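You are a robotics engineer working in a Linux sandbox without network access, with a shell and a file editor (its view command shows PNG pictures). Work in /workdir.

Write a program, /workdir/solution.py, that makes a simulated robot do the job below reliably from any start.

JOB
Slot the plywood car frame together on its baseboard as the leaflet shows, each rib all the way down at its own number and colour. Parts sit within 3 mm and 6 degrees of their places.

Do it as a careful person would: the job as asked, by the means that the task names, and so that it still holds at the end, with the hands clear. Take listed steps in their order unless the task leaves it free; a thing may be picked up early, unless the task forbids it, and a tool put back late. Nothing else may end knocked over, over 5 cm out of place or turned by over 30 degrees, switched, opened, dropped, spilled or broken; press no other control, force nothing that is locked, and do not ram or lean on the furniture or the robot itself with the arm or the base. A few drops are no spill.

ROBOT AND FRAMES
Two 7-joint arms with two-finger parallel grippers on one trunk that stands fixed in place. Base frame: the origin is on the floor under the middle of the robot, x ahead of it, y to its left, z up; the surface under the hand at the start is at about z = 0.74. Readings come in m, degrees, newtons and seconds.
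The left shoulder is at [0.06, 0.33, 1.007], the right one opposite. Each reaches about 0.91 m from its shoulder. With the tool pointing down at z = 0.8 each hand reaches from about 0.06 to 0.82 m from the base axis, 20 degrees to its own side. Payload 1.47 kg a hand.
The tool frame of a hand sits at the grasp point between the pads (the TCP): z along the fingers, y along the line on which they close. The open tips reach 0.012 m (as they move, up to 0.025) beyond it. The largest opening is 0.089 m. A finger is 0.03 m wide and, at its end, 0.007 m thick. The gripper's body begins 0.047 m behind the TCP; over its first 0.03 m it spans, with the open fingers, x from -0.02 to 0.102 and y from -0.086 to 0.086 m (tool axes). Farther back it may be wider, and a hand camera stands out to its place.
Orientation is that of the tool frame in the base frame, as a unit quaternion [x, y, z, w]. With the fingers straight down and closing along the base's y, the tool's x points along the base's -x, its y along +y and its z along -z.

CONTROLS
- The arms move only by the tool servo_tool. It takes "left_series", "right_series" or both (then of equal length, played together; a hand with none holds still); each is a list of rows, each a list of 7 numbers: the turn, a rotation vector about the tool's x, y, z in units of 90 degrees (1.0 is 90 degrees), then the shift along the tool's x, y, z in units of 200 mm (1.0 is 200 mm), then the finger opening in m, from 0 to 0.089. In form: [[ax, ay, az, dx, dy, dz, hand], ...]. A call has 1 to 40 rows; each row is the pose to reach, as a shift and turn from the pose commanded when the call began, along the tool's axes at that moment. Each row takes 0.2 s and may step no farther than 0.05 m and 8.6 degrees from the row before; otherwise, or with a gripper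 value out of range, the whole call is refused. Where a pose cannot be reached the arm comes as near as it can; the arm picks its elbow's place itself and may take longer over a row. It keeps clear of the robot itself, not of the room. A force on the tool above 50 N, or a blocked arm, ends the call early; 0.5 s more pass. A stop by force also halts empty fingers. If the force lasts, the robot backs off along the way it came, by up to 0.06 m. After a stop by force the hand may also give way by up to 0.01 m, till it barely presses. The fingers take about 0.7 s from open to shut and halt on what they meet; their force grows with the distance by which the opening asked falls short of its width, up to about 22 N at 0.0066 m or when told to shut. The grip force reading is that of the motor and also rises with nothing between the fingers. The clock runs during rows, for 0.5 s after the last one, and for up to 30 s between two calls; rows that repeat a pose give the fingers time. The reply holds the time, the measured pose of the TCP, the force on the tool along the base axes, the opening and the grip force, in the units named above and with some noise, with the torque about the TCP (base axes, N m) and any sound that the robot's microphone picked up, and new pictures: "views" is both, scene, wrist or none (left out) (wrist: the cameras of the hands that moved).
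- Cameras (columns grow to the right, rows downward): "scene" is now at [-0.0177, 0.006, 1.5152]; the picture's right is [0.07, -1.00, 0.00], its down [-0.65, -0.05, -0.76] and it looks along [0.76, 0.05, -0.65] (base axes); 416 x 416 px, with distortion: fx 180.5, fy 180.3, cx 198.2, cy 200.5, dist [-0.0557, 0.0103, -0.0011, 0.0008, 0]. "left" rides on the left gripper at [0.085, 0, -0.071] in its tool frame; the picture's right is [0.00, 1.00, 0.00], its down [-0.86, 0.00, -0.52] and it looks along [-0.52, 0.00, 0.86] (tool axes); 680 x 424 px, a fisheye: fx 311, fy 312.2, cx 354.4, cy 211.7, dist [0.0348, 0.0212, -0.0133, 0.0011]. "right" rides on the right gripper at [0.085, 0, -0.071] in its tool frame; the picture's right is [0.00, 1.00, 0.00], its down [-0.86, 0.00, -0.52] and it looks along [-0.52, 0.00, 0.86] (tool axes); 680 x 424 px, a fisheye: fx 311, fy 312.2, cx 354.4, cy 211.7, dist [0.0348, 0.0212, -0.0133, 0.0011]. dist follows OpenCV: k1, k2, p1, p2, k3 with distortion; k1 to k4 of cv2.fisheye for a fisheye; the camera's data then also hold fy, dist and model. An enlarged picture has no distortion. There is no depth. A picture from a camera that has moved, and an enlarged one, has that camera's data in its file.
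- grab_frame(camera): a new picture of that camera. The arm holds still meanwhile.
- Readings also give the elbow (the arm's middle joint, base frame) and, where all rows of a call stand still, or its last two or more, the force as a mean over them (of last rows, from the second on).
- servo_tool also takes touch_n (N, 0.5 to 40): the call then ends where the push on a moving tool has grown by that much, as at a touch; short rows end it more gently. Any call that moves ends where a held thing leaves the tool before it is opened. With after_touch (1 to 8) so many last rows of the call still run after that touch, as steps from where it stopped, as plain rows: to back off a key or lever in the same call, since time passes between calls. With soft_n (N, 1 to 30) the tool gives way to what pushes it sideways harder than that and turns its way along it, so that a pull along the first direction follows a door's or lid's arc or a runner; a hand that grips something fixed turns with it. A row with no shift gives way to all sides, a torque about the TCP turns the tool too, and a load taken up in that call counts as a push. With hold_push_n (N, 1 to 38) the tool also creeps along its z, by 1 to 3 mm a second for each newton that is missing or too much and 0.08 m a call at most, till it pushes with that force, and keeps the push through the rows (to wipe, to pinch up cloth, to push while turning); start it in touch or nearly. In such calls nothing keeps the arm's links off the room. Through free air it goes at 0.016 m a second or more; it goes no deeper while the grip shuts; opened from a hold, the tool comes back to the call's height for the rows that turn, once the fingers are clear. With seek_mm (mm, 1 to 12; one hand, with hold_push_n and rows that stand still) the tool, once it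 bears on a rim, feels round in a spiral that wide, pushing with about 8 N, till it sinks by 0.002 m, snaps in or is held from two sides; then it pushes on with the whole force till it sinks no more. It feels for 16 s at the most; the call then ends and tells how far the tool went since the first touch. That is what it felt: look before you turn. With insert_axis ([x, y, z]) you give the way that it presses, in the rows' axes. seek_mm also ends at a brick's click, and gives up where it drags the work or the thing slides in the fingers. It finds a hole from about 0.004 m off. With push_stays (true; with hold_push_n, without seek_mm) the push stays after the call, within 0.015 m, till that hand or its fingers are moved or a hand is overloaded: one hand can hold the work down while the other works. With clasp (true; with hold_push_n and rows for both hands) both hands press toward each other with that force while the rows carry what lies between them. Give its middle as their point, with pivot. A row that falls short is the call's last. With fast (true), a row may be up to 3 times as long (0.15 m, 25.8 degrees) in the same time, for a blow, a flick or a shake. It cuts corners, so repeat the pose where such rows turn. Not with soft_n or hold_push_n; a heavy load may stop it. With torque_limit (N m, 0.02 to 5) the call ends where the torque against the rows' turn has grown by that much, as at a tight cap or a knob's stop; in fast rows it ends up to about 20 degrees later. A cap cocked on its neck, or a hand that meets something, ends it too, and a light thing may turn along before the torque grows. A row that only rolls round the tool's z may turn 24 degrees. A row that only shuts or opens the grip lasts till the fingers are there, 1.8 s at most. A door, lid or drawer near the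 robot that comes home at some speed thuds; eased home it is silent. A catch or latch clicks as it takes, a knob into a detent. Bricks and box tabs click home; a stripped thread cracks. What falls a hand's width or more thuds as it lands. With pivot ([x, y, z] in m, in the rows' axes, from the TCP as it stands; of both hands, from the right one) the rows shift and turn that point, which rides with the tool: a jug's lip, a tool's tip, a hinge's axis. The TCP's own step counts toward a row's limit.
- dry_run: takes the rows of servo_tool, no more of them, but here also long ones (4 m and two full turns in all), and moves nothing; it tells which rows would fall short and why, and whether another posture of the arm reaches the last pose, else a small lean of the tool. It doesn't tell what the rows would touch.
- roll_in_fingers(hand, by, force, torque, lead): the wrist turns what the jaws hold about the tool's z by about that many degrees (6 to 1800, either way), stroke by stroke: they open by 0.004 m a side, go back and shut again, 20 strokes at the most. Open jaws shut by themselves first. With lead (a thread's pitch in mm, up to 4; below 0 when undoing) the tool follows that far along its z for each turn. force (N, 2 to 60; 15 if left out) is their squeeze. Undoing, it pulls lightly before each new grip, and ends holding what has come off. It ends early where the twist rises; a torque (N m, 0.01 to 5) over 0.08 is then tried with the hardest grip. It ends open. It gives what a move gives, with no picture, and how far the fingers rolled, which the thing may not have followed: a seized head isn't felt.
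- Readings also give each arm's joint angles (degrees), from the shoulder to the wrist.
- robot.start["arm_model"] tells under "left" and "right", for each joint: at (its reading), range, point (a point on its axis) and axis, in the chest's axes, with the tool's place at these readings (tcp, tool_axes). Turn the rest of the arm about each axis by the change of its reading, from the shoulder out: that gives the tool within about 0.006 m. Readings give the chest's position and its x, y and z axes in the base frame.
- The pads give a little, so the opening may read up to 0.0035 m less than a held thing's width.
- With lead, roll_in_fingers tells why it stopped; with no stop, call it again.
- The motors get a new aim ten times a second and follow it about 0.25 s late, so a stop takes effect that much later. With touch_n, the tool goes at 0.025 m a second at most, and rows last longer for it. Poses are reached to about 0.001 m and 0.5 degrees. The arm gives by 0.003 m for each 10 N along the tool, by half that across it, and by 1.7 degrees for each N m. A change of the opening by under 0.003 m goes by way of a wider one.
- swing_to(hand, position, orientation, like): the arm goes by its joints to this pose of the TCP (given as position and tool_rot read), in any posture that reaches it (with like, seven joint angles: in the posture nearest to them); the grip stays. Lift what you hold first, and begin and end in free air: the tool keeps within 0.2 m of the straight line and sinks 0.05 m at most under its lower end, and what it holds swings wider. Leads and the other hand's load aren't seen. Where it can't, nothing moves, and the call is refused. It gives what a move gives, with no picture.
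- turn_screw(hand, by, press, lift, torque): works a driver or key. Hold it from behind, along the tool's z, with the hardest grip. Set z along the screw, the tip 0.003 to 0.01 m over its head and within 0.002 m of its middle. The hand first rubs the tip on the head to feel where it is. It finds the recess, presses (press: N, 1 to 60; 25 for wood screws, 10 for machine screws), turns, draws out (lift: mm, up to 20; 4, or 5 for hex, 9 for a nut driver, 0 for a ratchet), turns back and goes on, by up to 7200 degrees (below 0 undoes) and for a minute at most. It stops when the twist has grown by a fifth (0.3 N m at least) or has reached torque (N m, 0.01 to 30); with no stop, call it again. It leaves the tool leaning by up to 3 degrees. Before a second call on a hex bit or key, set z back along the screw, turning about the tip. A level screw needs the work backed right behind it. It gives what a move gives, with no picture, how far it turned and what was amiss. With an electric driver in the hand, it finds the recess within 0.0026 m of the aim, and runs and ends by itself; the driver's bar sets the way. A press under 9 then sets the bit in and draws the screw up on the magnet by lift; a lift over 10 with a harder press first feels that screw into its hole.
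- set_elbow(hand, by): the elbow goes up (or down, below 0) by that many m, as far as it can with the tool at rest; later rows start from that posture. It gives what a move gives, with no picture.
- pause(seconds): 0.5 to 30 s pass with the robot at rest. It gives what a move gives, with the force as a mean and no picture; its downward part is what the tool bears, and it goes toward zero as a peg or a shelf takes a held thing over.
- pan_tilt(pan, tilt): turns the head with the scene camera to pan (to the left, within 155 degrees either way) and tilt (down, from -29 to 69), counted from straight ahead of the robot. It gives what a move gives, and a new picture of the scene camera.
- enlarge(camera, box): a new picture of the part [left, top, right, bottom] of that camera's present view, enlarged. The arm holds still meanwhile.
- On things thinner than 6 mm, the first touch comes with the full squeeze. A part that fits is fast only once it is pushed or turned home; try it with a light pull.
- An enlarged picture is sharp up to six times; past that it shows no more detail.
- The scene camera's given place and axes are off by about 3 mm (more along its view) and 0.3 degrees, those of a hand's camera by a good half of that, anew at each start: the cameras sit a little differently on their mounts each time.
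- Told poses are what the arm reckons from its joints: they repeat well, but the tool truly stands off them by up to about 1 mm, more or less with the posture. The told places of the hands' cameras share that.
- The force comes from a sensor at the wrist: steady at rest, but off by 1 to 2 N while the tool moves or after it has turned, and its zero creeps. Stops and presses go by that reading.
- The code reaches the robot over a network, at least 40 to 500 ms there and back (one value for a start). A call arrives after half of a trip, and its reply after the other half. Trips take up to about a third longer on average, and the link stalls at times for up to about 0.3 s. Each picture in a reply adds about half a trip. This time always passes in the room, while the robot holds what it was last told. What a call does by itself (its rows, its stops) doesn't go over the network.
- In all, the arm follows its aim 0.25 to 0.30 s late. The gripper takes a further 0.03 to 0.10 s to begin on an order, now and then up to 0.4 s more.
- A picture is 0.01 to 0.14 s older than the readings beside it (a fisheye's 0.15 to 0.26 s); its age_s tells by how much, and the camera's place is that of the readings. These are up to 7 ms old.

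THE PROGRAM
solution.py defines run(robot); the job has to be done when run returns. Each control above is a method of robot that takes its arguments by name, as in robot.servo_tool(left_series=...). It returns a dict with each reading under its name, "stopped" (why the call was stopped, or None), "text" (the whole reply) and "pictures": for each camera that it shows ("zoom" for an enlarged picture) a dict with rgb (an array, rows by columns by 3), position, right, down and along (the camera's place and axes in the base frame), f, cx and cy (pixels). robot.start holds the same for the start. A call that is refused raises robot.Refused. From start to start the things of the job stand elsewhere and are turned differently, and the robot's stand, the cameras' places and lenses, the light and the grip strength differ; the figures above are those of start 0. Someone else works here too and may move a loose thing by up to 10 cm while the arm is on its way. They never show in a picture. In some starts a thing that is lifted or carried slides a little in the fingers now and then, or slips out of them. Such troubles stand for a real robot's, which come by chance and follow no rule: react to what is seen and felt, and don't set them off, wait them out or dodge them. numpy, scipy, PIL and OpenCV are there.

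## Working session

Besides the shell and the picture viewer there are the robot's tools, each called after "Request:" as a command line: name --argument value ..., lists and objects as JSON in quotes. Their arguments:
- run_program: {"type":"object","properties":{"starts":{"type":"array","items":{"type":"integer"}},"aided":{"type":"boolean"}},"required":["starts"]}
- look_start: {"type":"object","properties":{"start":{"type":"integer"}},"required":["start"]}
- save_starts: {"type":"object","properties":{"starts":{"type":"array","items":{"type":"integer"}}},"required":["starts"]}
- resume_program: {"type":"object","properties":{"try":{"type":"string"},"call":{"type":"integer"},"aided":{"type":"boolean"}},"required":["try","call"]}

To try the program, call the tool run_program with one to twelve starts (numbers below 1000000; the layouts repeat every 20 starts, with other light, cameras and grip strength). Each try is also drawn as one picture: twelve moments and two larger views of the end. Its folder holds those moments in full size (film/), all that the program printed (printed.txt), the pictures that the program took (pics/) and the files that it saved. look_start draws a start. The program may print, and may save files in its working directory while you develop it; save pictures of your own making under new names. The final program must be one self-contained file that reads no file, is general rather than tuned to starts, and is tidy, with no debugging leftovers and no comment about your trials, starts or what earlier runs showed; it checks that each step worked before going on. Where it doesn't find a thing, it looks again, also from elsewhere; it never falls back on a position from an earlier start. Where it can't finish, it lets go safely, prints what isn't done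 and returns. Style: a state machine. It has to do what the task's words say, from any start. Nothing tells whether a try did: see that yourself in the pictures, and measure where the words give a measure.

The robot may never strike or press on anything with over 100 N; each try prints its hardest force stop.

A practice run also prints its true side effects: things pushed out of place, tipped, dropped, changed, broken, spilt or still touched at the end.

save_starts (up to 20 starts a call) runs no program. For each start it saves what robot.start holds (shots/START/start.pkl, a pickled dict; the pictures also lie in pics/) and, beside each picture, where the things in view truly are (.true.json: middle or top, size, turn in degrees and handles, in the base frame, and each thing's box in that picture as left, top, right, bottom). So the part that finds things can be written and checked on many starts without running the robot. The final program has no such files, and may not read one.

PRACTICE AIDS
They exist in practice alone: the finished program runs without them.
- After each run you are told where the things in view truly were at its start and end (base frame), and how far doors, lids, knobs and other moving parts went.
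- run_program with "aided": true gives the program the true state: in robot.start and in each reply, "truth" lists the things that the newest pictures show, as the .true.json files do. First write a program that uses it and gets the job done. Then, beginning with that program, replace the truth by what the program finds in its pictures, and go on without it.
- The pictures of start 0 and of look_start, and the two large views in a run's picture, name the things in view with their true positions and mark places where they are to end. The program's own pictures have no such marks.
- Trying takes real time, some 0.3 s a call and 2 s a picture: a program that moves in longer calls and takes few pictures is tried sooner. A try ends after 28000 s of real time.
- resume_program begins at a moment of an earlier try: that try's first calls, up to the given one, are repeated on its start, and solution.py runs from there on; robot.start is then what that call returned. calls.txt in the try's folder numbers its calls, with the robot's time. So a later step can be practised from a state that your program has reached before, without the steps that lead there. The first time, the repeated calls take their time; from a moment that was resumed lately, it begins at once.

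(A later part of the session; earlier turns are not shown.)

```bash
cd /workdir && cat src/job.py
```

```text
# ---------------------------------------------------------------- the job

class Part(Body):
    """A profile or rib. seat is its pose on the baseboard, entry the height over that where it meets its slots."""

    def __init__(self, name, shape, seat, entry, two_way):
        super().__init__(shape)
        self.name, self.seat, self.entry = name, seat, entry
        self.turns = [np.eye(4)] + [level(0.0, 0.0, 0.0, math.pi)] * two_way

    def ways_round(self, board):
        """The poses that put the part where it is, the one nearest to its seat's bearing first."""
        return sorted((self.pose @ turn for turn in self.turns), key=lambda place: gap(place, board.pose @ self.seat)[1])

    def is_seated(self, board):
        distance, angle = gap(self.ways_round(board)[0], board.pose @ self.seat)
        return distance < 2.2 * MM and angle < 5.0

    def lowest(self, place):
        return apply(place, self.shape.skin)[:, 2].min()


def kit_parts():
    """The parts in the leaflet's order."""
    profile = plywood(profile_outline(), 5 * MM)
    parts = [Part(f"{name} side profile", profile, level(x, 0.0, -GROOVE_DEPTH, -math.pi / 2), GROOVE_DEPTH, False)
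             for name, x in (("first", -GROOVE_X), ("second", GROOVE_X))]
    for colour, station in zip(COLOURS, STATIONS):
        mouth = max(z for x, z in profile.outline if abs(x + station) < PLY)
        parts.append(Part(f"{colour} rib", plywood(rib_outline(colour), 3 * MM, colour), level(0.0, station, 0.0),
                          mouth - GROOVE_DEPTH, True))
    return parts


class Job:
    """The state machine. Each state is a method that returns the next state."""

    def __init__(self, robot):
        self.robot = robot
        self.arms = [Arm(robot, "left"), Arm(robot, "right")]
        self.head = robot.start["pictures"]["scene"]
        self.head_camera = Camera(self.head)
        self.board = Body(baseboard())
        self.todo = kit_parts()
        self.grip = None  # the tool's pose in the part's frame
        self.holding = False
        self.taken_from = None
        self.tries = 0  # for the part in work
        self.misses = 0  # with the present grip

    def run(self):
        state = self.survey
        while state is not None:
            try:
                state = state()
            except (Trouble, self.robot.Refused) as trouble:
                print(f"Trouble: {trouble}.")
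                state = self.recover
            except Stuck as reason:
                self.give_up(reason)
                state = None

    # ------------------------------------------------------------ states

    def survey(self):
        """Finds the baseboard, checks the cameras' mounts against it, and finds the parts."""
        pictures = self.robot.start["pictures"]
        views = [View(pictures[arm.side], arm.camera) for arm in self.arms] + [View(self.head, self.head_camera)]
        if not self.find_board(views) and not self.find_board(self.look_everywhere()):
            raise Stuck("the baseboard was not found")
        for arm in self.arms:
            self.park(arm)
        views = []
        for arm in self.arms:
            views += self.calibrate(arm)
        likely = []
        for part in self.todo:  # rough poses of all come first, since the parts hide one another
            poses = standing_poses(part.shape, MAT_TOP, views)
            likely.append(guesses(part, poses, views, self.bodies, (6, 2, 0), (0, 0, 2)))
            part.pose = next(iter(likely[-1]), None)
        for part, poses in zip(self.todo, likely):
            if part.pose is not None and not find(part, poses, views, self.bodies, (3, 1, 0), (0, 0, 1)):
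                part.pose = None
        first, second = self.todo[:2]
        if first.pose is not None and second.pose is not None and apply(inv(self.board.pose), first.pose[:3, 3])[1] < 0:
            first.pose, second.pose = second.pose, first.pose
        view = self.look_from_head(0.45)
        fit([view], self.bodies, [Loose(view.camera, (3, 3, 4), 0.3)], self.bodies, (10, 8, 6, 4, 3, 2))
        self.head_camera = view.camera
        return self.locate

    def locate(self):
        """Measures the next part from beside it and from over it."""
        part = self.part
        self.count_try()
        if part.pose is None:
            return self.search
        self.plan_grasp()
        over = part.pose @ raised(self.grip, 0.06)
        over = at_height(over, max(over[2, 3], LOOK_HEIGHT))
        views = []
        for place in (self.beside(over), self.arm.within_reach(over)):
            self.arm.travel(place, OPEN_TO_GRASP)
            views.append(self.look(self.arm))
        expected, sunk = part.pose, MAT_TOP - part.lowest(part.pose)
        on_mat = abs(sunk) < 4 * MM
        part.pose = raised(part.pose, sunk * on_mat)
        share = settle(part, views, self.bodies, (3, 3, 0.1 if on_mat else 2), (3, 0.4, 1.5))
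        if share < GOOD_FIT or wrong_colour(part, views, self.bodies):
            part.pose = expected
            return self.search
        return self.verify if part.is_seated(self.board) else self.grasp

    def search(self):
        """Looks for a part that was moved or has fallen: first where it last was, then everywhere."""
        part = self.part
        for look in ([self.look_round] if part.pose is not None else []) + [self.look_everywhere]:
            views = look()
            poses = [standing_poses(part.shape, MAT_TOP, views), fallen_poses(part.shape, views)]
            if find(part, np.vstack(poses), views, self.bodies, (5, 4, 4), (6, 6, 6)):
                return self.locate
        raise Stuck(f"the {part.name} was not found")

    def grasp(self):
        part = self.part
        arm = self.arm
        if self.plan_grasp() is not arm:
            return self.locate
        if arm.feel([(part.pose @ raised(self.grip, 0.04), FEEL_STRIDE), (part.pose @ self.grip, FEEL_STRIDE)],
                    LIGHT_TOUCH) and gap(arm.pose, part.pose @ self.grip)[0] > 5 * MM:
            raise Trouble(f"the hand met something on its way to the {part.name}")
        arm.grip(0.0)
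        if abs(arm.width - PLY) > 2.5 * MM:
            raise Trouble(f"the fingers did not close on the {part.name}")
        self.grip = flush(inv(part.pose) @ arm.pose)
        self.holding, self.taken_from, self.misses = True, arm.aim @ inv(self.grip), 0
        return self.lift

    def lift(self):
        """Draws the part out and lifts it straight up."""
        part, arm = self.part, self.arm
        out = arm.aim @ inv(self.grip) @ raised(self.grip, 14 * MM)
        arm.move(out, raised(self.over_all(out, self.grip), -LIFT_SLACK), self.carrying(out), stride=LIFT_STRIDE)
        self.check_held()
        return self.carry

    def carry(self):
        self.arm.move(self.carrying(self.arm.aim), self.carrying(self.seated_tool()), stride=CARRY_STRIDE)
        return self.align

    def align(self):
        """Measures the held part against the frame and brings it over its slots."""
        part, arm = self.part, self.arm
        for _ in range(4):
            self.check_held()
            views = [self.look(arm), self.look_from_head()]
            if not self.measure_board(views):
                return self.follow_board
            self.measure_held(views)
            hover = raised(self.seated_tool(), part.entry + HOVER)
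            distance, angle = gap(arm.pose, hover)
            arm.move(at_height(hover, max(hover[2, 3], arm.aim[2, 3])), hover, stride=LIFT_STRIDE)
            if distance < 6 * MM and angle < 1.5:
                return self.insert
        raise Trouble(f"the {part.name} did not come to rest over its slots")

    def follow_board(self):
        """Finds the baseboard anew, with the part held high."""
        arm = self.arm
        self.count_try()
        views = [self.look_from_head(0.45)]
        high = self.carrying(arm.aim)
        for place in (high, self.beside(high)):
            arm.move(place, stride=CARRY_STRIDE)
            views.append(self.look(arm))
        if not self.find_board(views):
            views += [self.look(other) for other in self.arms if other is not arm]
            if not self.find_board(views):
                raise Stuck("the baseboard was not found again")
        for other in self.arms:
            if other is not arm:
                self.park(other)
        return self.carry

    def insert(self):
        """Pushes the part down till it bears on something; if that is too early, draws it out again."""
        part, arm = self.part, self.arm
        home, hover = self.seated_tool(), arm.aim
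        arm.feel([(raised(home, -6 * MM), PUSH_STRIDE)], PUSHES[self.misses])
        self.check_held()
        short = arm.pose[2, 3] - home[2, 3]
        if short < 4 * MM or (self.misses > 0 and short < part.entry - 15 * MM):
            return self.release
        arm.move(hover, stride=LIFT_STRIDE)
        raise Trouble(f"the {part.name} did not go into its slots")

    def release(self):
        self.let_go()
        self.part.pose = self.board.pose @ self.part.seat
        return self.verify

    def verify(self):
        """Looks whether the part is all the way down in its place."""
        part, arm = self.part, self.arm
        arm.travel(self.beside(at_height(arm.aim, max(arm.aim[2, 3], LOOK_HEIGHT))))
        views = [self.look(arm), self.look_from_head()]
        if not self.measure_board(views) or settle(part, views, self.bodies, (2, 2, 3), (2, 1.5, 1)) < GOOD_FIT:
            self.count_try()
            return self.search
        if not part.is_seated(self.board):
            return self.locate
        print(f"The {part.name} is in its place.")
        self.board.pieces.append((part.shape, part.seat))
        self.todo.pop(0)
        self.tries = 0
        return self.locate if self.todo else self.finish

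    def recover(self):
        """After a step that failed: goes on with a part that is still held, or looks for it."""
        self.count_try()
        arm = self.arm
        if self.board.pose is None or not self.todo:
            return self.survey if self.todo else self.finish
        arm.grip(arm.opening)
        if self.holding and arm.width > PLY / 2:
            self.misses += 1
            return self.carry if self.misses < len(PUSHES) else self.put_back
        if self.holding:
            self.holding = False
            self.part.pose = at_height(arm.pose @ inv(self.grip), MAT_TOP)
        self.let_go()
        return self.search

    def put_back(self):
        """Returns the held part to where it came from, so that it can be taken anew."""
        arm, down = self.arm, self.taken_from @ self.grip
        arm.move(self.carrying(arm.aim), self.carrying(down), raised(self.over_all(down, self.grip), -LIFT_SLACK),
                 stride=CARRY_STRIDE)
        arm.feel([(down, FEEL_STRIDE)], LIGHT_TOUCH)
        self.let_go()
        self.part.pose = self.taken_from
        return self.locate

    def finish(self):
        for arm in self.arms:
            self.park(arm)
        print("The frame is complete.")

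    def give_up(self, reason):
        """Puts a held part back where it came from, takes the hands away and tells what is left."""
        try:
            if self.holding:
                self.put_back()
            for arm in self.arms if self.board.pose is not None else ():
                self.park(arm)
        except (Trouble, self.robot.Refused) as trouble:
            print(f"Trouble: {trouble}.")
        print(f"Not finished, because {reason}. Not in place: {', '.join(part.name for part in self.todo) or 'nothing'}.")

    # ------------------------------------------------------------ bookkeeping

    @property
    def part(self):
        return self.todo[0]

    @property
    def bodies(self):
        return [body for body in [self.board] + self.todo if body.pose is not None]

    def levelled_board(self):
        return level(*self.board.pose[:2, 3], BOARD_TOP, yaw_of(self.board.pose))

    def count_try(self):
        self.tries += 1
        if self.tries > MOST_TRIES:
            raise Stuck("too many tries have failed")

    def check_held(self):
        if self.arm.width < PLY / 2:
            raise Trouble(f"the {self.part.name} has slipped out of the fingers")

    # ------------------------------------------------------------ looking

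    def look(self, arm):
        """A picture from that hand, once it has come to rest."""
        arm.read(self.robot.pause(seconds=0.5))
        picture = self.robot.grab_frame(camera=arm.side)["pictures"][arm.side]
        return View(picture, arm.camera, self.arms[0].room() + self.arms[1].room())

    def look_from_head(self, reach=0.27):
        """An enlarged picture from the head that shows that much all round the baseboard's middle."""
        whole, middle = View(self.head, self.head_camera), self.board.pose[:3, 3] + UP * 0.04
        half = reach * self.head["f"] / np.linalg.norm(middle - whole.pose[:3, 3])
        u, v = np.clip(whole.project(middle[None])[0], half, np.array(whole.rgb.shape[1::-1]) - half)
        box = [int(side) for side in (u - half, v - half, u + half, v + half)]
        picture = self.robot.enlarge(camera="scene", box=box)["pictures"]["zoom"]
        return View(picture, copy.copy(self.head_camera), self.arms[0].room() + self.arms[1].room())

    def look_from(self, arm, x, y, yaw_deg):
        """A picture from over that place. The yaw is that of the left hand, and mirrored for the right."""
        arm.travel(arm.within_reach(pointing_down((x, y, SWING_HEIGHT), yaw_deg * arm.outward)))
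        return self.look(arm)

    def look_round(self):
        """Pictures from round the place where the part last was."""
        x, y = self.part.pose[:2, 3]
        arm = self.take_turn(self.arms_by_side(y)[0])
        return [self.look_from(arm, x + dx, y + dy * arm.outward, yaw)
                for dx, dy, yaw in ((-0.02, 0.07, 0), (-0.02, -0.07, 0), (0.03, 0.0, -90), (-0.02, 0.02, -135))]

    def look_everywhere(self):
        """Pictures of the whole table, from each hand in turn."""
        x, y = (0.5, 0.0) if self.board.pose is None else self.board.pose[:2, 3]
        views = []
        for arm in self.arms:
            self.take_turn(arm)
            views += [self.look_from(arm, x + dx, y + dy * arm.outward, yaw)
                      for dx, dy, yaw in ((0.1, 0.36, -135), (0.05, 0.05, -135), (-0.05, 0.08, 0), (-0.05, 0.32, 0))]
        return views

    def calibrate(self, arm):
        """Fits a hand camera's mount and white to the baseboard, seen from three sides. Returns the views."""
        x, y = self.board.pose[:2, 3]
        views = [self.look_from(arm, x + dx, y + dy * arm.outward, yaw) for dx, dy, yaw in
                 ((0.08, 0.33, -135), (0.05, 0.06, -135), (0.0, 0.1, 0), (0.02, 0.24, 30))]
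        self.park(arm)
        self.board.pose = self.levelled_board()
        loose = [Loose(self.board, (10, 10, 0.5), (0.05, 0.05, 2)), Loose(arm.camera, (1.8, 1.8, 2.8), 0.2)]
        if fit(views, [self.board], loose, [self.board], (8, 6, 4, 2.5, 1.5, 1.0))[0] < GOOD_FIT:
            raise Trouble("the baseboard is not where it was")
        points = apply(self.board.pose, [(x, station, 0.0) for x in (-0.055, 0.0, 0.06) for station in STATIONS])
        arm.camera.white = np.median(np.vstack([view.sample(view.project(points)[None])[0][view.sees(points, [])]
                                                for view in views]), axis=0)
        return views

    def find_board(self, views):
        return find(self.board, standing_poses(self.board.shape, BOARD_TOP, views), views, [], (5, 5, 0), (0, 0, 2))

    def measure_board(self, views):
        """Corrects the baseboard's pose from a hand's view, and with it the place of the head's."""
        if self.holding:
            self.part.pose = self.arm.pose @ inv(self.grip)
        expected = self.board.pose = self.levelled_board()
        if settle(self.board, views[:1], self.bodies, (2.5, 2.5, 0.4), (0.03, 0.03, 0.7)) < GOOD_FIT:
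            self.board.pose = expected
            return False
        fit(views[1:], [self.board], [Loose(views[1].camera, 2, 0.15)], self.bodies)
        return True

    def measure_held(self, views):
        """Corrects the grip from pictures of the held part."""
        part, arm = self.part, self.arm
        self.check_held()
        part.pose = arm.pose @ inv(self.grip)
        if settle(part, views, self.bodies, (1.2, 0.6, 4), (0.1, 0.8, 0.1)) < GOOD_FIT:
            if settle(part, views, self.bodies, (6, 0.6, 8), (0.1, 6, 0.1)) < GOOD_FIT:
                raise Trouble(f"the {part.name} is not in the fingers as expected")
        self.grip = inv(part.pose) @ arm.pose

    # ------------------------------------------------------------ moving

    def arms_by_side(self, y):
        return self.arms if y > self.board.pose[1, 3] else self.arms[::-1]

    def take_turn(self, arm):
        """Gives the work to that arm, with the other out of its way."""
        if arm is not self.arm:
            self.park(self.arm)
            self.arm = arm
        return arm

    def park(self, arm):
        x, y = (0.5, 0.0) if self.board.pose is None else self.board.pose[:2, 3]
        arm.travel(arm.within_reach(pointing_down((max(x - 0.02, 0.5), y + 0.35 * arm.outward, SWING_HEIGHT), 0)))

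    def beside(self, tool):
        """A pose from which the camera sees the face of a part that lies under that tool pose."""
        way = unit(tool[:3, 1] * (1.0, 1.0, 0.0))
        return self.arm.within_reach(moved(tool, way * math.copysign(0.07, way @ (self.arm.shoulder - tool[:3, 3]))))

    def over_all(self, tool, grip):
        """The tool pose, raised or lowered so that a part in that grip passes over everything."""
        return raised(tool, CARRY_HEIGHT - self.part.lowest(tool @ inv(grip)))

    def carrying(self, tool):
        return self.arm.within_reach(self.over_all(tool, self.grip))

    def seated_tool(self):
        return self.board.pose @ self.part.seat @ self.grip

    def let_go(self):
        arm = self.arm
        arm.grip(max(arm.opening, OPEN_TO_RELEASE))
        self.holding = False
        if arm.aim[2, 3] < LOOK_HEIGHT:
            arm.move(at_height(arm.aim, max(arm.aim[2, 3] + 0.04, LOOK_HEIGHT)), stride=CARRY_STRIDE)

    def has_room(self, tool, opening):
        """Whether the hand at that pose keeps clear of all but the part in work."""
        points = np.vstack([apply(body.pose @ place, shape.skin) for body in self.bodies if body is not self.part
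                            for shape, place in body.pieces])
        return all(shape.distance(apply(inv(place), points)).min() > 2 * MM
                   for shape, place in self.arm.room(tool, opening))

    def plan_grasp(self):
        """Chooses the arm and the grip on the part's crown: as upright and as deep as there is room for."""
        part = self.part
        seat, height = self.board.pose @ part.seat, part.shape.high[2]
        arms = self.arms_by_side(part.pose[1, 3])
        postures = sorted(product(range(0, 51, 5), SPARE_REACH), key=lambda choice: choice[0] - 0.8 * choice[1] / MM)
        for place, arm, (lean, spare) in product(part.ways_round(self.board), arms, postures):
            away = 0 if seat[:3, 0] @ (seat[:3, 3] - arm.shoulder) > 0 else 180
            grips = (pointing_down(UP * (height + rise * MM), away, lean) for rise in range(-5, 17))
            grip = next((grip for grip in grips if self.has_room(place @ grip, OPEN_TO_GRASP)
                         and self.has_room(seat @ grip, OPEN_TO_RELEASE)), None)
            if grip is not None and all(arm.reaches(tool, arm.farther(self.over_all(tool, grip), spare))
                                        for tool in (place @ grip, seat @ grip)):
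                part.pose, self.grip = place, grip
                return self.take_turn(arm)
        raise Stuck(f"no hand can get at the {part.name}")


def flush(grip):
    """The nearest grip in which the part lies flat and midway between the pads."""
    result = pose(turn=np.cross(grip[:3, 1], ACROSS) * np.sign(grip[1, 1])) @ grip
    result[:3, 3] = grip[:3, 3] * (1.0, 0.0, 1.0)
    return result


def run(robot):
    Job(robot).run()
```

```bash
cd /workdir && cat src/grips.py && cat src/arm.py
```

```text
# ---------------------------------------------------------------- choosing a grip

class Grip:
    """A way to hold a part: the tool's pose in the part's frame, and the part's width between the pads."""

    def __init__(self, tool, width=PLY):
        self.tool, self.width = tool, width
        self.opening = min(8 * MM + 1.16 * width, OPEN_WIDE)


def face_grips(shape, offset, yaw_deg, lean_deg, up=UP):
    """Grips on the faces, at that offset from the middle of the side that is up; the deepest first."""
    frame = pose(turn=ACROSS * math.atan2(up[0], up[2]))
    frame[:3, 3] = shape.middle
    skin = apply(inv(frame), shape.skin)
    top = skin[np.abs(skin[:, 0] - offset) < 8 * MM, 2]
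    return [Grip(frame @ pointing_down((offset, 0.0, top.max() + rise * MM), yaw_deg, lean_deg))
            for rise in range(-5, 17) if len(top)]


def pinches(shape):
    """The places where the pads can clamp a shape by its rim, the surest first: (middle, way across, width)."""
    facets = [(spread(a, b, MM), normal) for a, b, _, normal in shape.sides()]
    points = np.vstack([points for points, _ in facets])
    normals = np.vstack([np.tile(normal, (len(points), 1)) for points, normal in facets])
    found = []
    for angle, shift in product(np.radians(np.arange(-90, 90, 5)), np.arange(-0.12, 0.12, 4 * MM)):
        way, side = pose(turn=ACROSS * angle)[:3, :3].T[[2, 0]]
        under = np.abs((points - shape.middle) @ side - shift) < 16 * MM
        heights = (points[under] - shape.middle) @ way
        if not under.any() or np.ptp(heights) > OPEN_WIDE - 8 * MM:
            continue
        high, low = heights > heights.max() - 0.4 * MM, heights < heights.min() + 0.4 * MM
        lines = unit(points[under][high, None] - points[under][low])
        square = np.minimum((lines * normals[under][high, None]).sum(2), -(lines * normals[under][low]).sum(2))
        slant = math.degrees(math.acos(min(square.max(), 1.0)))
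        if slant < STEEPEST_PINCH:
            middle = shape.middle + side * shift + way * (heights.max() + heights.min()) / 2
            found.append((slant + 200 * abs(shift) + 500 * np.ptp(heights), middle, way, np.ptp(heights)))
    return [pinch[1:] for pinch in sorted(found, key=lambda pinch: pinch[0])]


def rim_grips(shape, up):
    """Grips across the rim of a shape that lies on a face. Each is a list, the deepest first."""
    down = -ACROSS * np.sign(up[1])
    for (middle, way, width), sense in product(pinches(shape), (1, -1)):
        tool = pose(middle)
        tool[:3, :3] = np.column_stack([np.cross(sense * way, down), sense * way, down])
        yield [Grip(tool @ pose(UP * (PLY / 2 + beyond * MM - fingertip(width))), width) for beyond in range(8, -2, -1)]


class Planner:
    """Finds out how a part can get from where it is to its seat."""

    def __init__(self, part, board, obstacles, mid_air):
        self.part, self.board, self.obstacles, self.mid_air = part, board, obstacles, mid_air
        self.seat = board.pose @ part.seat
        self.floor = max(TABLE_TOP, min(MAT_TOP, part.lowest(part.pose))) - 0.6 * MM

    def direct(self, arms):
        """(arm, pose of the part, grip) for one hand that takes the part by its crown and seats it, or None."""
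        for place, arm in product(self.part.ways_round(self.board), arms):
            for grip in self.crown_grips(arm, [place, self.seat]):
                return arm, place, grip
        return None

    def relayed(self, arms):
        """(arm, grip, relay) for one hand that takes the part as it lies and passes it on, or None.

        The relay is the part's pose in mid-air, the other arm's grip, and the turn from the one frame to the other.
        """
        takes = {arm: list(islice(self.crown_grips(arm, [self.seat]), 25)) for arm in arms}
        for grips, (giver, taker) in product(self.any_grips(), (arms, arms[::-1])):
            given = self.deepest(grips, [self.part.pose])
            if given is None or not self.reaches(giver, self.part.pose, given, 0.0):
                continue
            for taken, turn in product(takes[taker], self.part.turns):
                tool = turn @ taken.tool
                if apart(hand_at(given.tool, given.opening), hand_at(tool, OPEN_TO_TAKE_OVER), 6 * MM):
                    meeting = self.meeting(giver, given.tool, taker, tool)
                    if meeting is not None:
                        return giver, given, Relay(meeting, taker, taken, turn)
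        return None

    def crown_grips(self, arm, places):
        """The grips on the crown that the arm can use at all the places; the most central and upright first."""
        yaw = 0 if self.seat[:3, 0] @ (self.seat[:3, 3] - arm.shoulder) > 0 else 180
        choices = product(np.array([0, 12, -12, 24, -24, 32, -32]) * MM, range(-30, 51, 5), SPARE_REACH)
        grips = {}
        for offset, lean, spare in sorted(choices, key=lambda c: abs(c[1]) + (2 * abs(c[0]) - 0.8 * c[2]) / MM):
            if (offset, lean) not in grips:
                grips[offset, lean] = self.deepest(face_grips(self.part.shape, offset, yaw, lean), places)
            grip = grips[offset, lean]
            if grip is not None and all(self.reaches(arm, place, grip, spare) for place in places):
                grips[offset, lean] = None
                yield grip

    def any_grips(self):
        """All ways to take the part from above, as it stands or lies."""
        shape, up = self.part.shape, self.part.pose[2, :3]
        if abs(up[1]) < 0.85:
            for offset, lean, yaw in product((0, 20, -20, 40, -40, 55, -55), (0, 20, -20, 40, -40), (0, 180)):
                yield face_grips(shape, offset * MM, yaw, lean, up)
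        if abs(up[1]) > 0.5:
            yield from rim_grips(shape, up)

    def deepest(self, grips, places):
        """The first of the grips that has room at all the places, if the last one has."""
        usable = (grip for grip in grips[-1:] + grips if all(self.has_room(place, grip) for place in places))
        if grips and all(self.has_room(place, grips[-1]) for place in places):
            return next(grip for grip in grips if all(self.has_room(place, grip) for place in places))
        return None

    def has_room(self, place, grip):
        tool = place @ grip.tool
        hand = hand_at(tool, grip.opening + (2 * MM if place is self.seat else 0.0))
        lowest = min(body.skin[:, 2].min() for body in hand + hand_at(tool, grip.width))
        return (tool[2, 2] < -0.45 and lowest > self.floor
                and apart(hand, self.obstacles + [Body(self.part.shape, place)], 2 * MM))

    def reaches(self, arm, place, grip, spare):
        tool = place @ grip.tool
        return arm.reaches(tool, arm.farther(self.part.over_all(tool, grip), spare))

    def meeting(self, giver, given, taker, taken):
        """A pose of the part in mid-air that both tools reach, each from its own side, or None."""
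        across = unit(taken[:3, 2] - given[:3, 2]) * giver.outward
        up = -taken[:3, 2] - given[:3, 2] + 0.01 * given[:3, 0]
        along = unit(np.cross(across, up))
        square = np.eye(4)
        square[:3, :3] = along, across, np.cross(along, across)
        square = square @ pose(-(given[:3, 3] + taken[:3, 3]) / 2)
        for yaw, pitch in product(np.radians([0, 25, -25, 50, -50]), np.radians([0, -25, 25])):
            place = pose(self.mid_air, UP * yaw) @ pose(turn=ACROSS * pitch) @ square
            if all(arm.reaches(place @ tool, backed_off(place @ tool, 0.1))
                   for arm, tool in ((giver, given), (taker, taken))):
                return place
        return None
# ---------------------------------------------------------------- arms

class Kinematics:
    """Forward and inverse kinematics of one arm, from the model that the robot gives."""

    def __init__(self, start, side):
        model = start["arm_model"][side]
        chest, axes = np.array(start["chest position"]), np.array(start["chest axes"])
        self.home = np.radians(model["at"])
        self.limits = np.radians(model["range"])
        self.points = np.array(model["point"]) @ axes + chest
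        self.axes = np.array(model["axis"]) @ axes
        self.axes /= np.linalg.norm(self.axes, axis=1)[:, None]
        self.tool = pose(np.array(model["tcp"]) @ axes + chest)
        self.tool[:3, :3] = Rotation.from_matrix((np.array(model["tool_axes"]) @ axes).T).as_matrix()

    def forward(self, joints):
        """The tool's pose, and a point on each joint's axis with that axis."""
        chain, points, axes = np.eye(4), [], []
        for point, axis, angle in zip(self.points, self.axes, joints - self.home):
            points.append(chain[:3, :3] @ point + chain[:3, 3])
            axes.append(chain[:3, :3] @ axis)
            link = pose(turn=axis * angle)
            link[:3, 3] = point - link[:3, :3] @ point
            chain = chain @ link
        return chain @ self.tool, np.array(points), np.array(axes)

    def inverse(self, target):
        """Joint angles with the elbow straight over the line of reach, or None if out of easy reach."""
        reach = target[:3, 3] - 0.25 * target[:3, 2] - self.points[0]
        bearing = math.atan2(reach[1], reach[0])
        spin = (bearing - yaw_of(target) + math.pi) % (2 * math.pi) - math.pi
        sense = np.sign(self.axes[0][2])
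        joints = np.array([bearing * sense, 0.4, 0.0, 1.5, 0.0, 1.0, spin * sense])
        for _ in range(40):
            tool, points, axes = self.forward(joints)
            error = np.r_[target[:3, 3] - tool[:3, 3], 0.3 * turn_of(target @ inv(tool))]
            if np.linalg.norm(error) < 1e-4:
                inside = np.all((joints > self.limits[:, 0] + 0.1) & (joints < self.limits[:, 1] - 0.1))
                return joints if inside and joints[3] > LEAST_ELBOW_BEND else None
            jacobian = np.vstack([np.cross(axes, tool[:3, 3] - points).T, 0.3 * axes.T])
            jacobian[:, 2] = 0.0
            step = jacobian.T @ np.linalg.solve(jacobian @ jacobian.T + 1e-5 * np.eye(6), error)
            joints = joints + step * min(1.0, 0.4 / np.abs(step).max())
        return None


class Arm:
    """One arm: keeps track of its commanded pose and turns paths into rows."""

    def __init__(self, robot, side):
        self.robot, self.side = robot, side
        self.outward = 1.0 if side == "left" else -1.0
        self.kinematics = Kinematics(robot.start, side)
        self.shoulder = self.kinematics.points[1]
        self.camera = Camera(robot.start["pictures"][side])
        self.opening = OPEN_WIDE
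        self.read(robot.start)
        self.aim = self.pose.copy()

    def read(self, reply):
        self.pose = pose(reply[self.side + "_position"],
                         Rotation.from_quat(reply[self.side + "_tool_rot"]).as_rotvec())
        self.force = np.array(reply[self.side + "_wrist_force"])
        self.torque = np.array(reply[self.side + "_torque"])
        self.width = reply[self.side + "_grip_width"]
        self.joints = np.radians(reply[self.side + "_joint angles"])

    def reaches(self, *targets):
        return all(self.kinematics.inverse(target) is not None for target in targets)

    def farther(self, target, distance):
        """The pose at the same height, that much farther from the shoulder."""
        return moved(target, distance * unit((target[:3, 3] - self.shoulder) * (1.0, 1.0, 0.0)))

    def within_reach(self, target):
        """The pose, drawn toward the shoulder as far as it takes to reach it."""
        for distance in np.arange(0.0, -0.3, -0.015):
            if self.reaches(self.farther(target, distance)):
                return self.farther(target, distance)
        raise Trouble(f"the {self.side} arm cannot reach its next place")

    def bodies(self):
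        """The room that the hand and the arm take up."""
        points = self.kinematics.forward(self.joints)[1][[1, 3, 4, 6]]
        points[3] -= 40 * MM * self.pose[:3, 2]
        return hand_at(self.pose, self.width) + [limb(a, b) for a, b in zip(points, points[1:])]

    def elbow_tilt(self):
        """How far the plane of upper arm and forearm leans from upright, in degrees."""
        return abs(math.degrees(math.asin(self.kinematics.forward(self.joints)[2][3][2])))

    def swing(self, target):
        """Goes by the joints, through free air, to the posture that keeps the elbow tucked in."""
        target = self.within_reach(target)
        joints = self.kinematics.inverse(target)
        reply = self.robot.swing_to(
            hand=self.side, position=target[:3, 3].tolist(), like=np.degrees(joints).tolist(),
            orientation=Rotation.from_matrix(target[:3, :3]).as_quat().tolist())
        self.read(reply)
        self.aim = self.pose.copy() if reply["stopped"] else target.copy()
        if reply["stopped"]:
            raise Trouble(f"the {self.side} arm was stopped: {reply['stopped']}")

    def steps(self, legs):
        """The poses of the rows along straight legs, each given as (pose, longest row)."""
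        poses, last = [], self.aim
        for target, stride in legs:
            distance, angle = gap(last, target)
            count = math.ceil(max(distance / stride, angle / 7.0) - 1e-6)
            poses += [between(last, target, (k + 1) / count) for k in range(count)]
            last = target
        return poses or [last]

    def play(self, poses, **options):
        """Runs rows through the poses. Returns False if the robot stopped them early."""
        for first in range(0, len(poses), 40):
            batch, back = poses[first:first + 40], inv(self.aim)
            rows = [[*(turn_of(back @ p) / (math.pi / 2)).tolist(), *((back @ p)[:3, 3] / 0.2).tolist(),
                     self.opening] for p in batch]
            reply = self.robot.servo_tool(**{self.side + "_series": rows}, **options)
            self.read(reply)
            if reply["stopped"]:
                if "on the row's line" in reply["stopped"]:
                    self.aim = self.nearest_on([self.aim] + batch)
                else:
                    self.aim = self.pose.copy()
                return False
            self.aim = batch[-1].copy()
        return True

    def nearest_on(self, poses):
        """The pose along the rows that lies nearest to where the tool is."""
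        found = []
        for a, b in zip(poses, poses[1:]):
            line = b[:3, 3] - a[:3, 3]
            share = (self.pose[:3, 3] - a[:3, 3]) @ line / max(line @ line, 1e-12)
            found.append(between(a, b, min(1.0, max(0.0, share))))
        return min(found, key=lambda p: np.linalg.norm(p[:3, 3] - self.pose[:3, 3]))

    def move(self, *targets, stride=FREE_STRIDE, opening=None):
        """Goes through free air by way of the poses, easing into the last one."""
        if opening is not None:
            self.opening = opening
        poses = self.steps([(target, stride) for target in targets])
        before = poses[-2] if len(poses) > 1 else self.aim
        if gap(before, poses[-1])[0] > 0.012:
            poses.insert(-1, between(before, poses[-1], 0.75))
        if not self.play(poses):
            raise Trouble(f"the {self.side} arm was stopped on its way")
        distance, angle = gap(self.aim, self.pose)
        if distance > 0.003 or angle > 1.2:
            self.aim = self.pose.copy()

    def travel(self, target, opening=None):
        """Takes the empty hand up, over everything, and down to the pose."""
        up = at_height(self.aim, max(self.aim[2, 3], LOOK_HEIGHT))
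        if gap(up, target)[1] > 50 or self.elbow_tilt() > 6:
            if self.aim[2, 3] < SWING_HEIGHT - 5 * MM:
                self.move(up, self.within_reach(at_height(up, SWING_HEIGHT)))
            self.swing(at_height(target, SWING_HEIGHT))
            up = self.aim
        self.move(up, at_height(target, max(target[2, 3], LOOK_HEIGHT)), target, opening=opening)

    def feel(self, legs, force):
        """Goes along the legs till the push grows by that force. Returns True at a touch."""
        return not self.play(self.steps(legs), touch_n=force)

    def grip(self, opening):
        self.opening = opening
        self.play([self.aim])
```

```bash
cd /workdir && cat src/view.py src/fit.py src/find.py src/spy.py
```

```text
# ---------------------------------------------------------------- pictures

class Camera:
    """What is known of a camera beyond the data that come with its pictures."""

    def __init__(self, picture):
        self.pose = np.eye(4)
        palest = picture["rgb"].min(2)
        self.white = np.median(picture["rgb"][palest >= np.percentile(palest, 95)], axis=0)


class View:
    """A picture with the place of its camera. obstacles are bodies that may block the view."""

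    def __init__(self, picture, camera, obstacles=()):
        self.data, self.camera, self.obstacles = picture, camera, list(obstacles)
        self.told = pose(picture["position"])
        axes = np.column_stack([picture["right"], picture["down"], picture["along"]])
        self.told[:3, :3] = Rotation.from_matrix(axes).as_matrix()
        self.rgb = cv2.GaussianBlur(picture["rgb"].astype(np.float32), (0, 0), 0.6)

    @property
    def pose(self):
        return self.told @ self.camera.pose

    def project(self, points):
        """The pixels of points in the room; -1 for those that the camera can't see."""
        local = apply(inv(self.pose), points)
        x, y, z = local[..., 0], local[..., 1], local[..., 2]
        data, radius = self.data, np.maximum(np.hypot(x, y), 1e-12)
        angle = np.arctan2(radius, z)
        if data.get("model") == "fisheye":
            scale = angle * np.polyval([*data["dist"][3::-1], 1.0], angle ** 2) / radius
            u, v = x * scale, y * scale
        else:
            k1, k2, p1, p2, k3 = data.get("dist", np.zeros(5))
            x, y = x / np.maximum(z, 1e-6), y / np.maximum(z, 1e-6)
            square = np.minimum(x * x + y * y, 10.0)
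            scale = np.polyval([k3, k2, k1, 1.0], square)
            u = x * scale + 2 * p1 * x * y + p2 * (square + 2 * x * x)
            v = y * scale + 2 * p2 * x * y + p1 * (square + 2 * y * y)
        pixels = np.stack([data["cx"] + data["f"] * u, data["cy"] + data.get("fy", data["f"]) * v], -1) - 0.5
        pixels[angle > 1.08] = -1.0
        return pixels

    def shows(self, pixels, border=3):
        height, width = self.rgb.shape[:2]
        return np.all((pixels >= border) & (pixels < (width - border, height - border)), axis=-1)

    def sample(self, pixels, image=None):
        """The picture, or an image of its size, at a two-dimensional array of pixels."""
        return cv2.remap(self.rgb if image is None else image, pixels.astype(np.float32), None, cv2.INTER_LINEAR,
                         borderMode=cv2.BORDER_REPLICATE)

    @cached_property
    def evidence(self):
        """For each surface, an image of how well the pixels fit it; below 0 where the mat shows instead."""
        logs = np.log(cv2.GaussianBlur(self.rgb, (0, 0), 0.7) / self.camera.white.astype(np.float32) + 0.04)
        tint = (logs[..., 0] - logs[..., 1]) + 1j * (logs[..., 2] - logs[..., 1])
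        brightness = np.log(np.exp(logs).mean(2) / 1.04)
        layers = {}
        for name, (red, blue, least, most) in SURFACES.items():
            strength = math.hypot(red, blue)
            off = tint * complex(np.exp(-1j * math.atan2(blue, red))) - strength
            misfit = ((off.real / (0.04 + 0.25 * strength)) ** 2 + (off.imag / (0.04 + 0.1 * strength)) ** 2
                      + ((brightness - np.clip(brightness, least, most)) / 0.15) ** 2)
            layer = cv2.GaussianBlur(np.exp(-misfit / 2), (0, 0), 1.2)
            if name not in ("white", "mat"):  # a wide expanse of that colour is table, floor or cloth
                layer -= cv2.blur(layer, (61, 61)) * (0.7 if name == "wood" else 1.0)
            layers[name] = layer
        return np.array([layer - 0.6 * layers["mat"] for layer in layers.values()])

    def rate(self, points, surfaces):
        """How well the picture fits those surfaces (their numbers) at the points; 0 outside it."""
        pixels = self.project(points)
        shown = self.shows(pixels)
        cells = np.where(shown[..., None], pixels + 0.5, 0).astype(int)
        return self.evidence[surfaces, cells[..., 1], cells[..., 0]] * shown

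    def sees(self, points, bodies, own=None):
        """Which points lie in the picture with nothing in front. own is the body that they are on."""
        seen = self.shows(self.project(points))
        for body in self.obstacles + bodies:
            back = inv(body.pose)
            seen[seen] = ~body.shape.hides(apply(back, self.pose[:3, 3]), apply(back, points[seen]),
                                           -0.6 * MM if body is own else 0.8 * MM)
        return seen
# ---------------------------------------------------------------- fitting outlines to pictures

class Outline:
    """The edges of a body that a view should show."""

    def __init__(self, view, body, bodies):
        self.view, self.body = view, body
        points, along, first, second, into_first, into_second, looks = np.split(body.shape.edges, 7, axis=1)
        sight = unit(apply(inv(body.pose), view.pose[:3, 3]) - points)
        facing = np.c_[(sight * first).sum(1), (sight * second).sum(1)]
        shown = facing > 0.0
        shown[:, 0] &= (facing[:, 0] > GRAZING) | ~shown[:, 1]
        shown[:, 1] &= (facing[:, 1] > GRAZING) | ~shown[:, 0]
        look = looks[np.arange(len(looks)), shown @ (1, 2) - 1].astype(int)
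        keep = (facing.max(1) > GRAZING) & (look >= 0) & (np.abs((sight * along).sum(1)) < 0.95)
        keep[keep] = view.sees(apply(body.pose, points[keep]), bodies, body)
        self.points, self.along, self.look = points[keep], along[keep], look[keep]
        self.inward = np.where(shown[:, :1], into_first, into_second)[keep]
        self.found = self.weight = None

    def linearise(self):
        """The edges' pixels, their normals in the picture, and how those move with the points."""
        turn, points = self.body.pose[:3, :3], apply(self.body.pose, self.points)
        pixels = self.view.project(points + np.vstack([np.zeros(3), np.eye(3)])[:, None] * 1e-5)
        slope = np.moveaxis(pixels[1:] - pixels[0], 0, -1) / 1e-5
        along = np.einsum("nij,nj->ni", slope, self.along @ turn.T)
        normals = unit(np.c_[-along[:, 1], along[:, 0]])
        slope = np.einsum("ni,nij->nj", normals, slope)
        sign = np.where((slope * (self.inward @ turn.T)).sum(1) < 0, -1.0, 1.0)[:, None]
        return pixels[0], normals * sign, slope * sign

    def search(self, reach):
        """Looks for each edge within that distance, across it."""
        pixels, normals, slope = self.linearise()
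        step = np.maximum(np.linalg.norm(slope, axis=1) * reach / 10, 0.45)
        offsets = np.arange(-14, 15)
        line = pixels[:, None] + (step[:, None] * offsets)[..., None] * normals[:, None]
        sideways = np.c_[-normals[:, 1], normals[:, 0]][:, None] * 0.8
        colours = (self.view.sample(line + sideways) + self.view.sample(line - sideways)) / 2
        kernel = np.arange(-4, 5) * np.exp(-np.arange(-4, 5) ** 2 / 3.4)
        change = np.lib.stride_tricks.sliding_window_view(colours, 9, axis=1) @ (2 * kernel / np.abs(kernel).sum())
        change /= colours.mean(1, keepdims=True) + 15.0
        look = EDGE_LOOKS[self.look]
        strength = (change * look[:, None, :3]).sum(2) + np.linalg.norm(change, axis=2) * look[:, 3:] / 1.7
        left, middle, right = strength[:, :-2], strength[:, 1:-1], strength[:, 2:]
        peak = (middle > left) & (middle >= right) & (middle > FAINTEST_EDGE)
        merit = np.where(peak, np.sqrt(np.abs(middle)) * np.exp(-(offsets[5:-5] / 9.0) ** 2), 0.0)
        rows, best = np.arange(len(merit)), merit.argmax(1)
        left, middle, right = left[rows, best], middle[rows, best], right[rows, best]
        shift = offsets[5 + best] + np.clip(0.5 * (right - left) / np.maximum(2 * middle - left - right, 1e-9), -1, 1)
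        self.found = pixels + (shift * step)[:, None] * normals
        self.weight = np.where(peak[rows, best] & self.view.shows(self.found), np.minimum(middle / 0.2, 1.0), 0.0)

    def misfit(self):
        """How far the found edges lie from the outline in pixels, the pixels per metre, and the slopes."""
        pixels, normals, slope = self.linearise()
        return ((self.found - pixels) * normals).sum(1), np.linalg.norm(slope, axis=1), slope


class Loose:
    """A body or camera whose pose is to be fitted: how far it may be off along and about its own axes."""

    def __init__(self, thing, shift_mm, turn_deg, pivot=(0.0, 0.0, 0.0)):
        self.thing, self.pivot = thing, pose(pivot)
        self.spread = np.r_[np.multiply(shift_mm, np.ones(3)) * MM, np.radians(turn_deg) * np.ones(3)] + 1e-7
        self.expected = thing.pose @ self.pivot

    def drift(self):
        change = inv(self.expected) @ self.thing.pose @ self.pivot
        return np.r_[change[:3, 3], turn_of(change)]

    def slopes(self, outline, slope):
        """How the outline's edges move across themselves with each of the six freedoms."""
        if self.thing is outline.body:
            frame, sign = self.thing.pose @ self.pivot, 1.0
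        elif self.thing is outline.view.camera:
            frame, sign = outline.view.pose, -1.0
        else:
            return np.zeros((len(slope), 6))
        slope = sign * slope @ frame[:3, :3]
        return np.c_[slope, np.cross(apply(inv(frame) @ outline.body.pose, outline.points), slope)]


def fit(views, targets, loose, bodies, reaches=(4.0, 2.5, 1.5, 1.0)):
    """Moves the loose things till the targets' edges lie on the edges in the views.

    Returns for each target the share of its edges that were found in place.
    """
    prior = np.concatenate([item.spread for item in loose]) ** -2
    for turn, reach in enumerate(reaches):
        if turn % 2 == 0:
            outlines = [Outline(view, body, bodies) for view in views for body in targets]
            outlines = [outline for outline in outlines if len(outline.points)]
        for outline in outlines:
            outline.search(reach * MM)
        for softness in (0.6, 0.35, 0.2):
            normal, pull = np.diag(prior), -prior * np.concatenate([item.drift() for item in loose])
            for outline in outlines:
                error, scale, slope = outline.misfit()
                noise = np.hypot(0.7, scale * 0.25 * MM)
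                weight = outline.weight / (1 + (error / np.maximum(scale * reach * MM * softness, 0.5)) ** 2) ** 2
                slopes = np.hstack([item.slopes(outline, slope) for item in loose])
                normal += slopes.T @ (slopes * (weight / noise ** 2)[:, None])
                pull += slopes.T @ (error * weight / noise ** 2)
            for item, step in zip(loose, np.linalg.solve(normal, pull).reshape(-1, 6)):
                item.thing.pose = item.thing.pose @ item.pivot @ pose(step[:3], step[3:]) @ inv(item.pivot)
    results = []
    for body in targets:
        hits = [np.zeros(0)]
        for outline in (outline for outline in outlines if outline.body is body):
            error, scale, _ = outline.misfit()
            hits.append((outline.weight > 0) & (np.abs(error) < np.maximum(0.9, scale * 0.5 * MM)))
        hits = np.concatenate(hits)
        results.append(hits.sum() / (len(hits) + 5))
    fit.outlines = outlines
    return results
# ---------------------------------------------------------------- searching pictures

def poses_of(positions, turns):
    poses = np.tile(np.eye(4), (len(positions), 1, 1))
    poses[:, :3, :3], poses[:, :3, 3] = Rotation.from_rotvec(turns).as_matrix(), positions
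    return poses


def carried(poses, points):
    """The points of a shape at each of many poses."""
    return points @ poses[:, :3, :3].transpose(0, 2, 1) + poses[:, None, :3, 3]


def likeness(shape, poses, views):
    """How well the colours in the views fit the shape at each of the poses."""
    points, normals = carried(poses, shape.patches[:, :3]), shape.patches[:, 3:6] @ poses[:, :3, :3].transpose(0, 2, 1)
    total = np.zeros(len(poses))
    for view in views:
        facing = (unit(view.pose[:3, 3] - points) * normals).sum(2)
        total += (np.clip(3 * facing, 0, 1) * view.rate(points, shape.patches[:, 6].astype(int))) @ shape.patches[:, 7]
    return total / shape.patches[:, 7].sum()


def has_room(body, poses, bodies):
    """Which poses keep the body out of the table and of the other bodies."""
    points = carried(poses, body.shape.patches[:, :3])
    inside = points[..., 2] < TABLE_TOP - 4 * MM
    for other in (other for other in bodies if other is not body):
        inside |= other.distance(points) < MM
    return inside.mean(1) < 0.3


def climb(shape, poses, views, shift_mm, turn_deg, tries=60):
    """Improves each pose by trials round it, ever closer. Returns the poses, the best one first."""
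    chance = np.random.default_rng(0)
    pivot = pose(UP * shape.high[2])
    rows, best = np.arange(len(poses)) * tries, np.zeros((len(poses), 6))
    for scale in (1.2, 1.0, 0.7, 0.5, 0.3, 0.2):
        steps = chance.normal(0.0, scale, (len(poses) * tries, 6)) * (chance.random((len(poses) * tries, 6)) < 0.6)
        steps[rows] = 0.0
        steps += np.repeat(best, tries, axis=0)
        trials = (np.repeat(poses, tries, axis=0) @ pivot
                  @ poses_of(steps[:, :3] * shift_mm * MM, steps[:, 3:] * np.radians(turn_deg)) @ inv(pivot))
        scores = likeness(shape, trials, views) - 0.002 * (steps ** 2).sum(1)
        winners = rows + scores.reshape(-1, tries).argmax(1)
        best = steps[winners]
    return trials[winners[np.argsort(-scores[winners])]]


def spots(surface, heights, views, count):
    """The places at those heights over the table that look most like that surface."""
    grid = np.stack(np.meshgrid(*(np.arange(*span, 4 * MM) for span in WORK_AREA), heights), -1).reshape(-1, 3)
    votes = sum(view.rate(grid, list(SURFACES).index(surface)) for view in views)
    best, found = grid[np.argsort(-votes)[:3000]], []
    while len(best) and len(found) < count:
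        found.append(best[0])
        best = best[np.linalg.norm(best - best[0], axis=1) > 10 * MM]
    return np.array(found)


def pinned(mark, places, turns):
    """Poses that put a mark of a shape at each of the places, with each of the turns."""
    return poses_of(np.repeat(places, len(turns), axis=0), np.tile(turns, (len(places), 1))) @ pose(-mark)


def standing_poses(shape, height, views):
    """Likely poses of a shape that stands level with its origin at that height."""
    turns = np.radians(np.arange(0, 360, 4))[:, None] * UP
    return np.vstack([pinned(mark, spots(surface, [height + mark[2]], views, 25), turns)
                      for surface, mark in shape.marks])


def fallen_poses(shape, views):
    """Likely poses of a shape that may lie or lean in any way."""
    turns = Rotation.random(3000 // len(shape.marks), random_state=0).as_rotvec()
    places = spots(shape.marks[0][0], np.arange(TABLE_TOP + 4 * MM, TABLE_TOP + 0.14, 5 * MM), views, 25)
    return np.vstack([pinned(mark, places, turns) for _, mark in shape.marks])


def settle(body, views, bodies, shift_mm, turn_deg):
    """Corrects a body's pose by up to a few times those amounts. Returns how well it then fits the views."""
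    loose = Loose(body, shift_mm, turn_deg, UP * body.shape.high[2])
    body.pose = climb(body.shape, body.pose[None], views, shift_mm, turn_deg, tries=200)[0]
    return fit(views, [body], [loose], bodies)[0]


def wrong_colour(body, views, bodies):
    """Whether another colour shows on the patches that should show the body's own."""
    patches = body.shape.patches[body.shape.patches[:, 6] < len(COLOURS)]
    points, normals = apply(body.pose, patches[:, :3]), patches[:, 3:6] @ body.pose[:3, :3].T
    votes = 0
    for view in views:
        seen = ((unit(view.pose[:3, 3] - points) * normals).sum(1) > 0.4) & view.sees(points, bodies, body)
        rates = view.rate(points[seen], np.arange(len(COLOURS))[:, None])
        votes += np.where(rates.argmax(0) == patches[seen, 6], 1, -1) @ (rates.max(0) > FAINTEST_MARK)
    return votes < 0


def guesses(body, poses, views, bodies, shift_mm, turn_deg):
    """The few poses, from many, at which the colours in the views fit the body best."""
    shape = body.shape
    scores = np.concatenate([likeness(shape, poses[k:k + 5000], views) for k in range(0, len(poses), 5000)])
    poses = poses[np.argsort(-scores)[:2000]]
    poses = unlike(shape, poses[has_room(body, poses, bodies)], 40)
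    return unlike(shape, climb(shape, poses, views, shift_mm, turn_deg), 6) if len(poses) else poses


def find(body, poses, views, bodies, shift_mm, turn_deg):
    """Puts the body at the best of many poses, if that fits the views well. Returns whether it did."""
    before, results = body.pose, []
    bodies = [other for other in bodies if other is not body] + [body]
    for place in guesses(body, poses, views, bodies, shift_mm, turn_deg):
        body.pose = place
        share = settle(body, views, bodies, np.multiply(shift_mm, 0.5) + 0.5, np.multiply(turn_deg, 0.5) + 0.1)
        if share > GOOD_FIT and has_room(body, body.pose[None], bodies)[0] and not wrong_colour(body, views, bodies):
            results.append((share * likeness(body.shape, body.pose[None], views)[0], body.pose))
    body.pose = max(results, key=lambda result: result[0])[1] if results else before
    return bool(results)


def unlike(shape, poses, count):
    """The first so many poses that differ clearly from all before them."""
    ends = carried(poses, np.array([shape.low, shape.high]))
    left, kept = np.arange(len(poses)), []
    while len(left) and len(kept) < count:
        kept.append(left[0])
        left = left[np.linalg.norm(ends[left] - ends[left[0]], axis=2).max(1) > 12 * MM]
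    return poses[kept]
# ==== dev only
import pickle,time
class Spy:
    def __init__(s,robot):
        s.robot=robot;s.start=robot.start;s.last=robot.start;s.Refused=robot.Refused;s.known={};s.log=[];s.n=0
        s.see(robot.start.get('truth',[]))
    def see(s,truth):
        pr=[e for e in truth if 'side' in e['name']]
        if len(pr)==2: s.known['prof']=pr
        elif pr and 'prof' in s.known:
            k=int(np.argmin([np.linalg.norm(np.array(pr[0]['centre'])-e['centre']) for e in s.known['prof']]));s.known['prof']=list(s.known['prof']);s.known['prof'][k]=pr[0]
        for e in truth: s.known[e['name'].replace(' taped','')]=e
    def __getattr__(s,n):
        def call(**kw):
            s.n+=1
            r=getattr(s.robot,n)(**kw);s.log.append((n,kw,r))
            if 'clock' in r: s.last=r
            if 'truth' in r: s.see(r['truth'])
            if r.get('stopped') and 'as was asked' not in r['stopped']: print('   STOP',s.n,r['clock'],r['stopped'][:90])
            if 'fell short' in r['text'] or 'would meet' in r['text']: print('   SHORT',s.n,[l for l in r['text'].split('\n') if 'short' in l or 'would meet' in l][0][:120])
            return r
        return call
def f1(a): return '['+' '.join('%.1f'%x for x in a)+']'
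def off(spy,b):
    if b.pose is None: return 'None'
    n=getattr(b,'name','grooved baseboard');c=apply(b.pose,b.shape.middle)
    e=min(spy.known['prof'],key=lambda e:np.linalg.norm(c-e['centre'])) if 'profile' in n and 'prof' in spy.known else spy.known.get(n)
    if e is None: return f1(c*1e3)
    y=(math.degrees(yaw_of(b.pose))-e.get('yaw',0)+(45 if n[0:3]=='gro' else 90))%(90 if n[0:3]=='gro' else 180)-(45 if n[0:3]=='gro' else 90)
    return f1([*(c-e['centre'])*1e3,y,math.degrees(math.acos(min(1,b.pose[2,2])))-e.get('tilt',0)])
_settle=settle;SHARES=[]
def settle(*a,**k):
    r=_settle(*a,**k);SHARES.append(r);return r
def run(robot):
    spy=Spy(robot);job=Job(spy);out=open('dev.txt','w');job.spy=spy
    def wrap(name):
        f=getattr(job,name)
        def g(*a):
            SHARES.clear();p=job.todo[0] if job.todo else None;r='EXC';n0=spy.n
            try:
                r=f(*a);return r
            finally:
                a=job.arm;line=f"{n0}-{spy.n} {spy.last['clock']:.0f}s {name}>{getattr(r,'__name__',r)} {p.name.split()[0] if p else ''} {a.side[0]} sh{np.round(SHARES[-6:],2).tolist()}"
                if p and name in('locate','search','lift','align','verify'): line+=f' part{off(spy,p)}'
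                if name in('survey','align','verify','follow_board'): line+=f' board{off(spy,job.board)}'
                if name=='survey': line+=''.join(f'\n   {q.name} {off(spy,q)}' for q in job.todo)+''.join(f'\n   cam {f1(c.pose[:3,3]*1e3)} {f1(np.degrees(turn_of(c.pose)))} {c.white}' for c in(job.arms[0].camera,job.arms[1].camera,job.head_camera))
                if name=='grasp' and job.grip is not None: line+=f' w={a.width} up={1e3*(job.grip[2,3]-p.shape.high[2]):.1f} lean={math.degrees(math.acos(min(1,-job.grip[2,2]))):.0f}'
                if name=='insert': line+=f' short={1e3*(a.pose[2,3]-job.seated_tool()[2,3]):.1f} F={a.force}'
                if name=='verify' and p.pose is not None: d=inv(job.board.pose@p.seat)@p.ways_round(job.board)[0];line+=f' seat{f1(d[:3,3]*1e3)}{f1(np.degrees(turn_of(d)))}'
                out.write(line+'\n');out.flush()
        g.__name__=name;setattr(job,name,g)
    for name in STATES:
        if hasattr(job,name): wrap(name)
    if 'HOOK' in globals(): HOOK(job,spy)
    import builtins;pr=builtins.print
    globals()['print']=lambda *a:(out.write(' '.join(map(str,a))+'\n'),None if 'in its place' in str(a[0]) else pr(*a))
    try: job.run()
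    finally:
        if type(robot).__name__!='R':
            def slim(r): return {k:({n:{a:b for a,b in p.items() if a!='rgb'} for n,p in v.items()} if k=='pictures' else v) for k,v in r.items()}
            import gzip
            with gzip.open('log.pkl.gz','wb') as f: pickle.dump((slim(robot.start),[(n,kw,slim(r)) for n,kw,r in spy.log]),f)
STATES='survey locate search grasp lift carry align follow_board insert release verify recover put_back finish give_up stand_up hand_over'.split()
```

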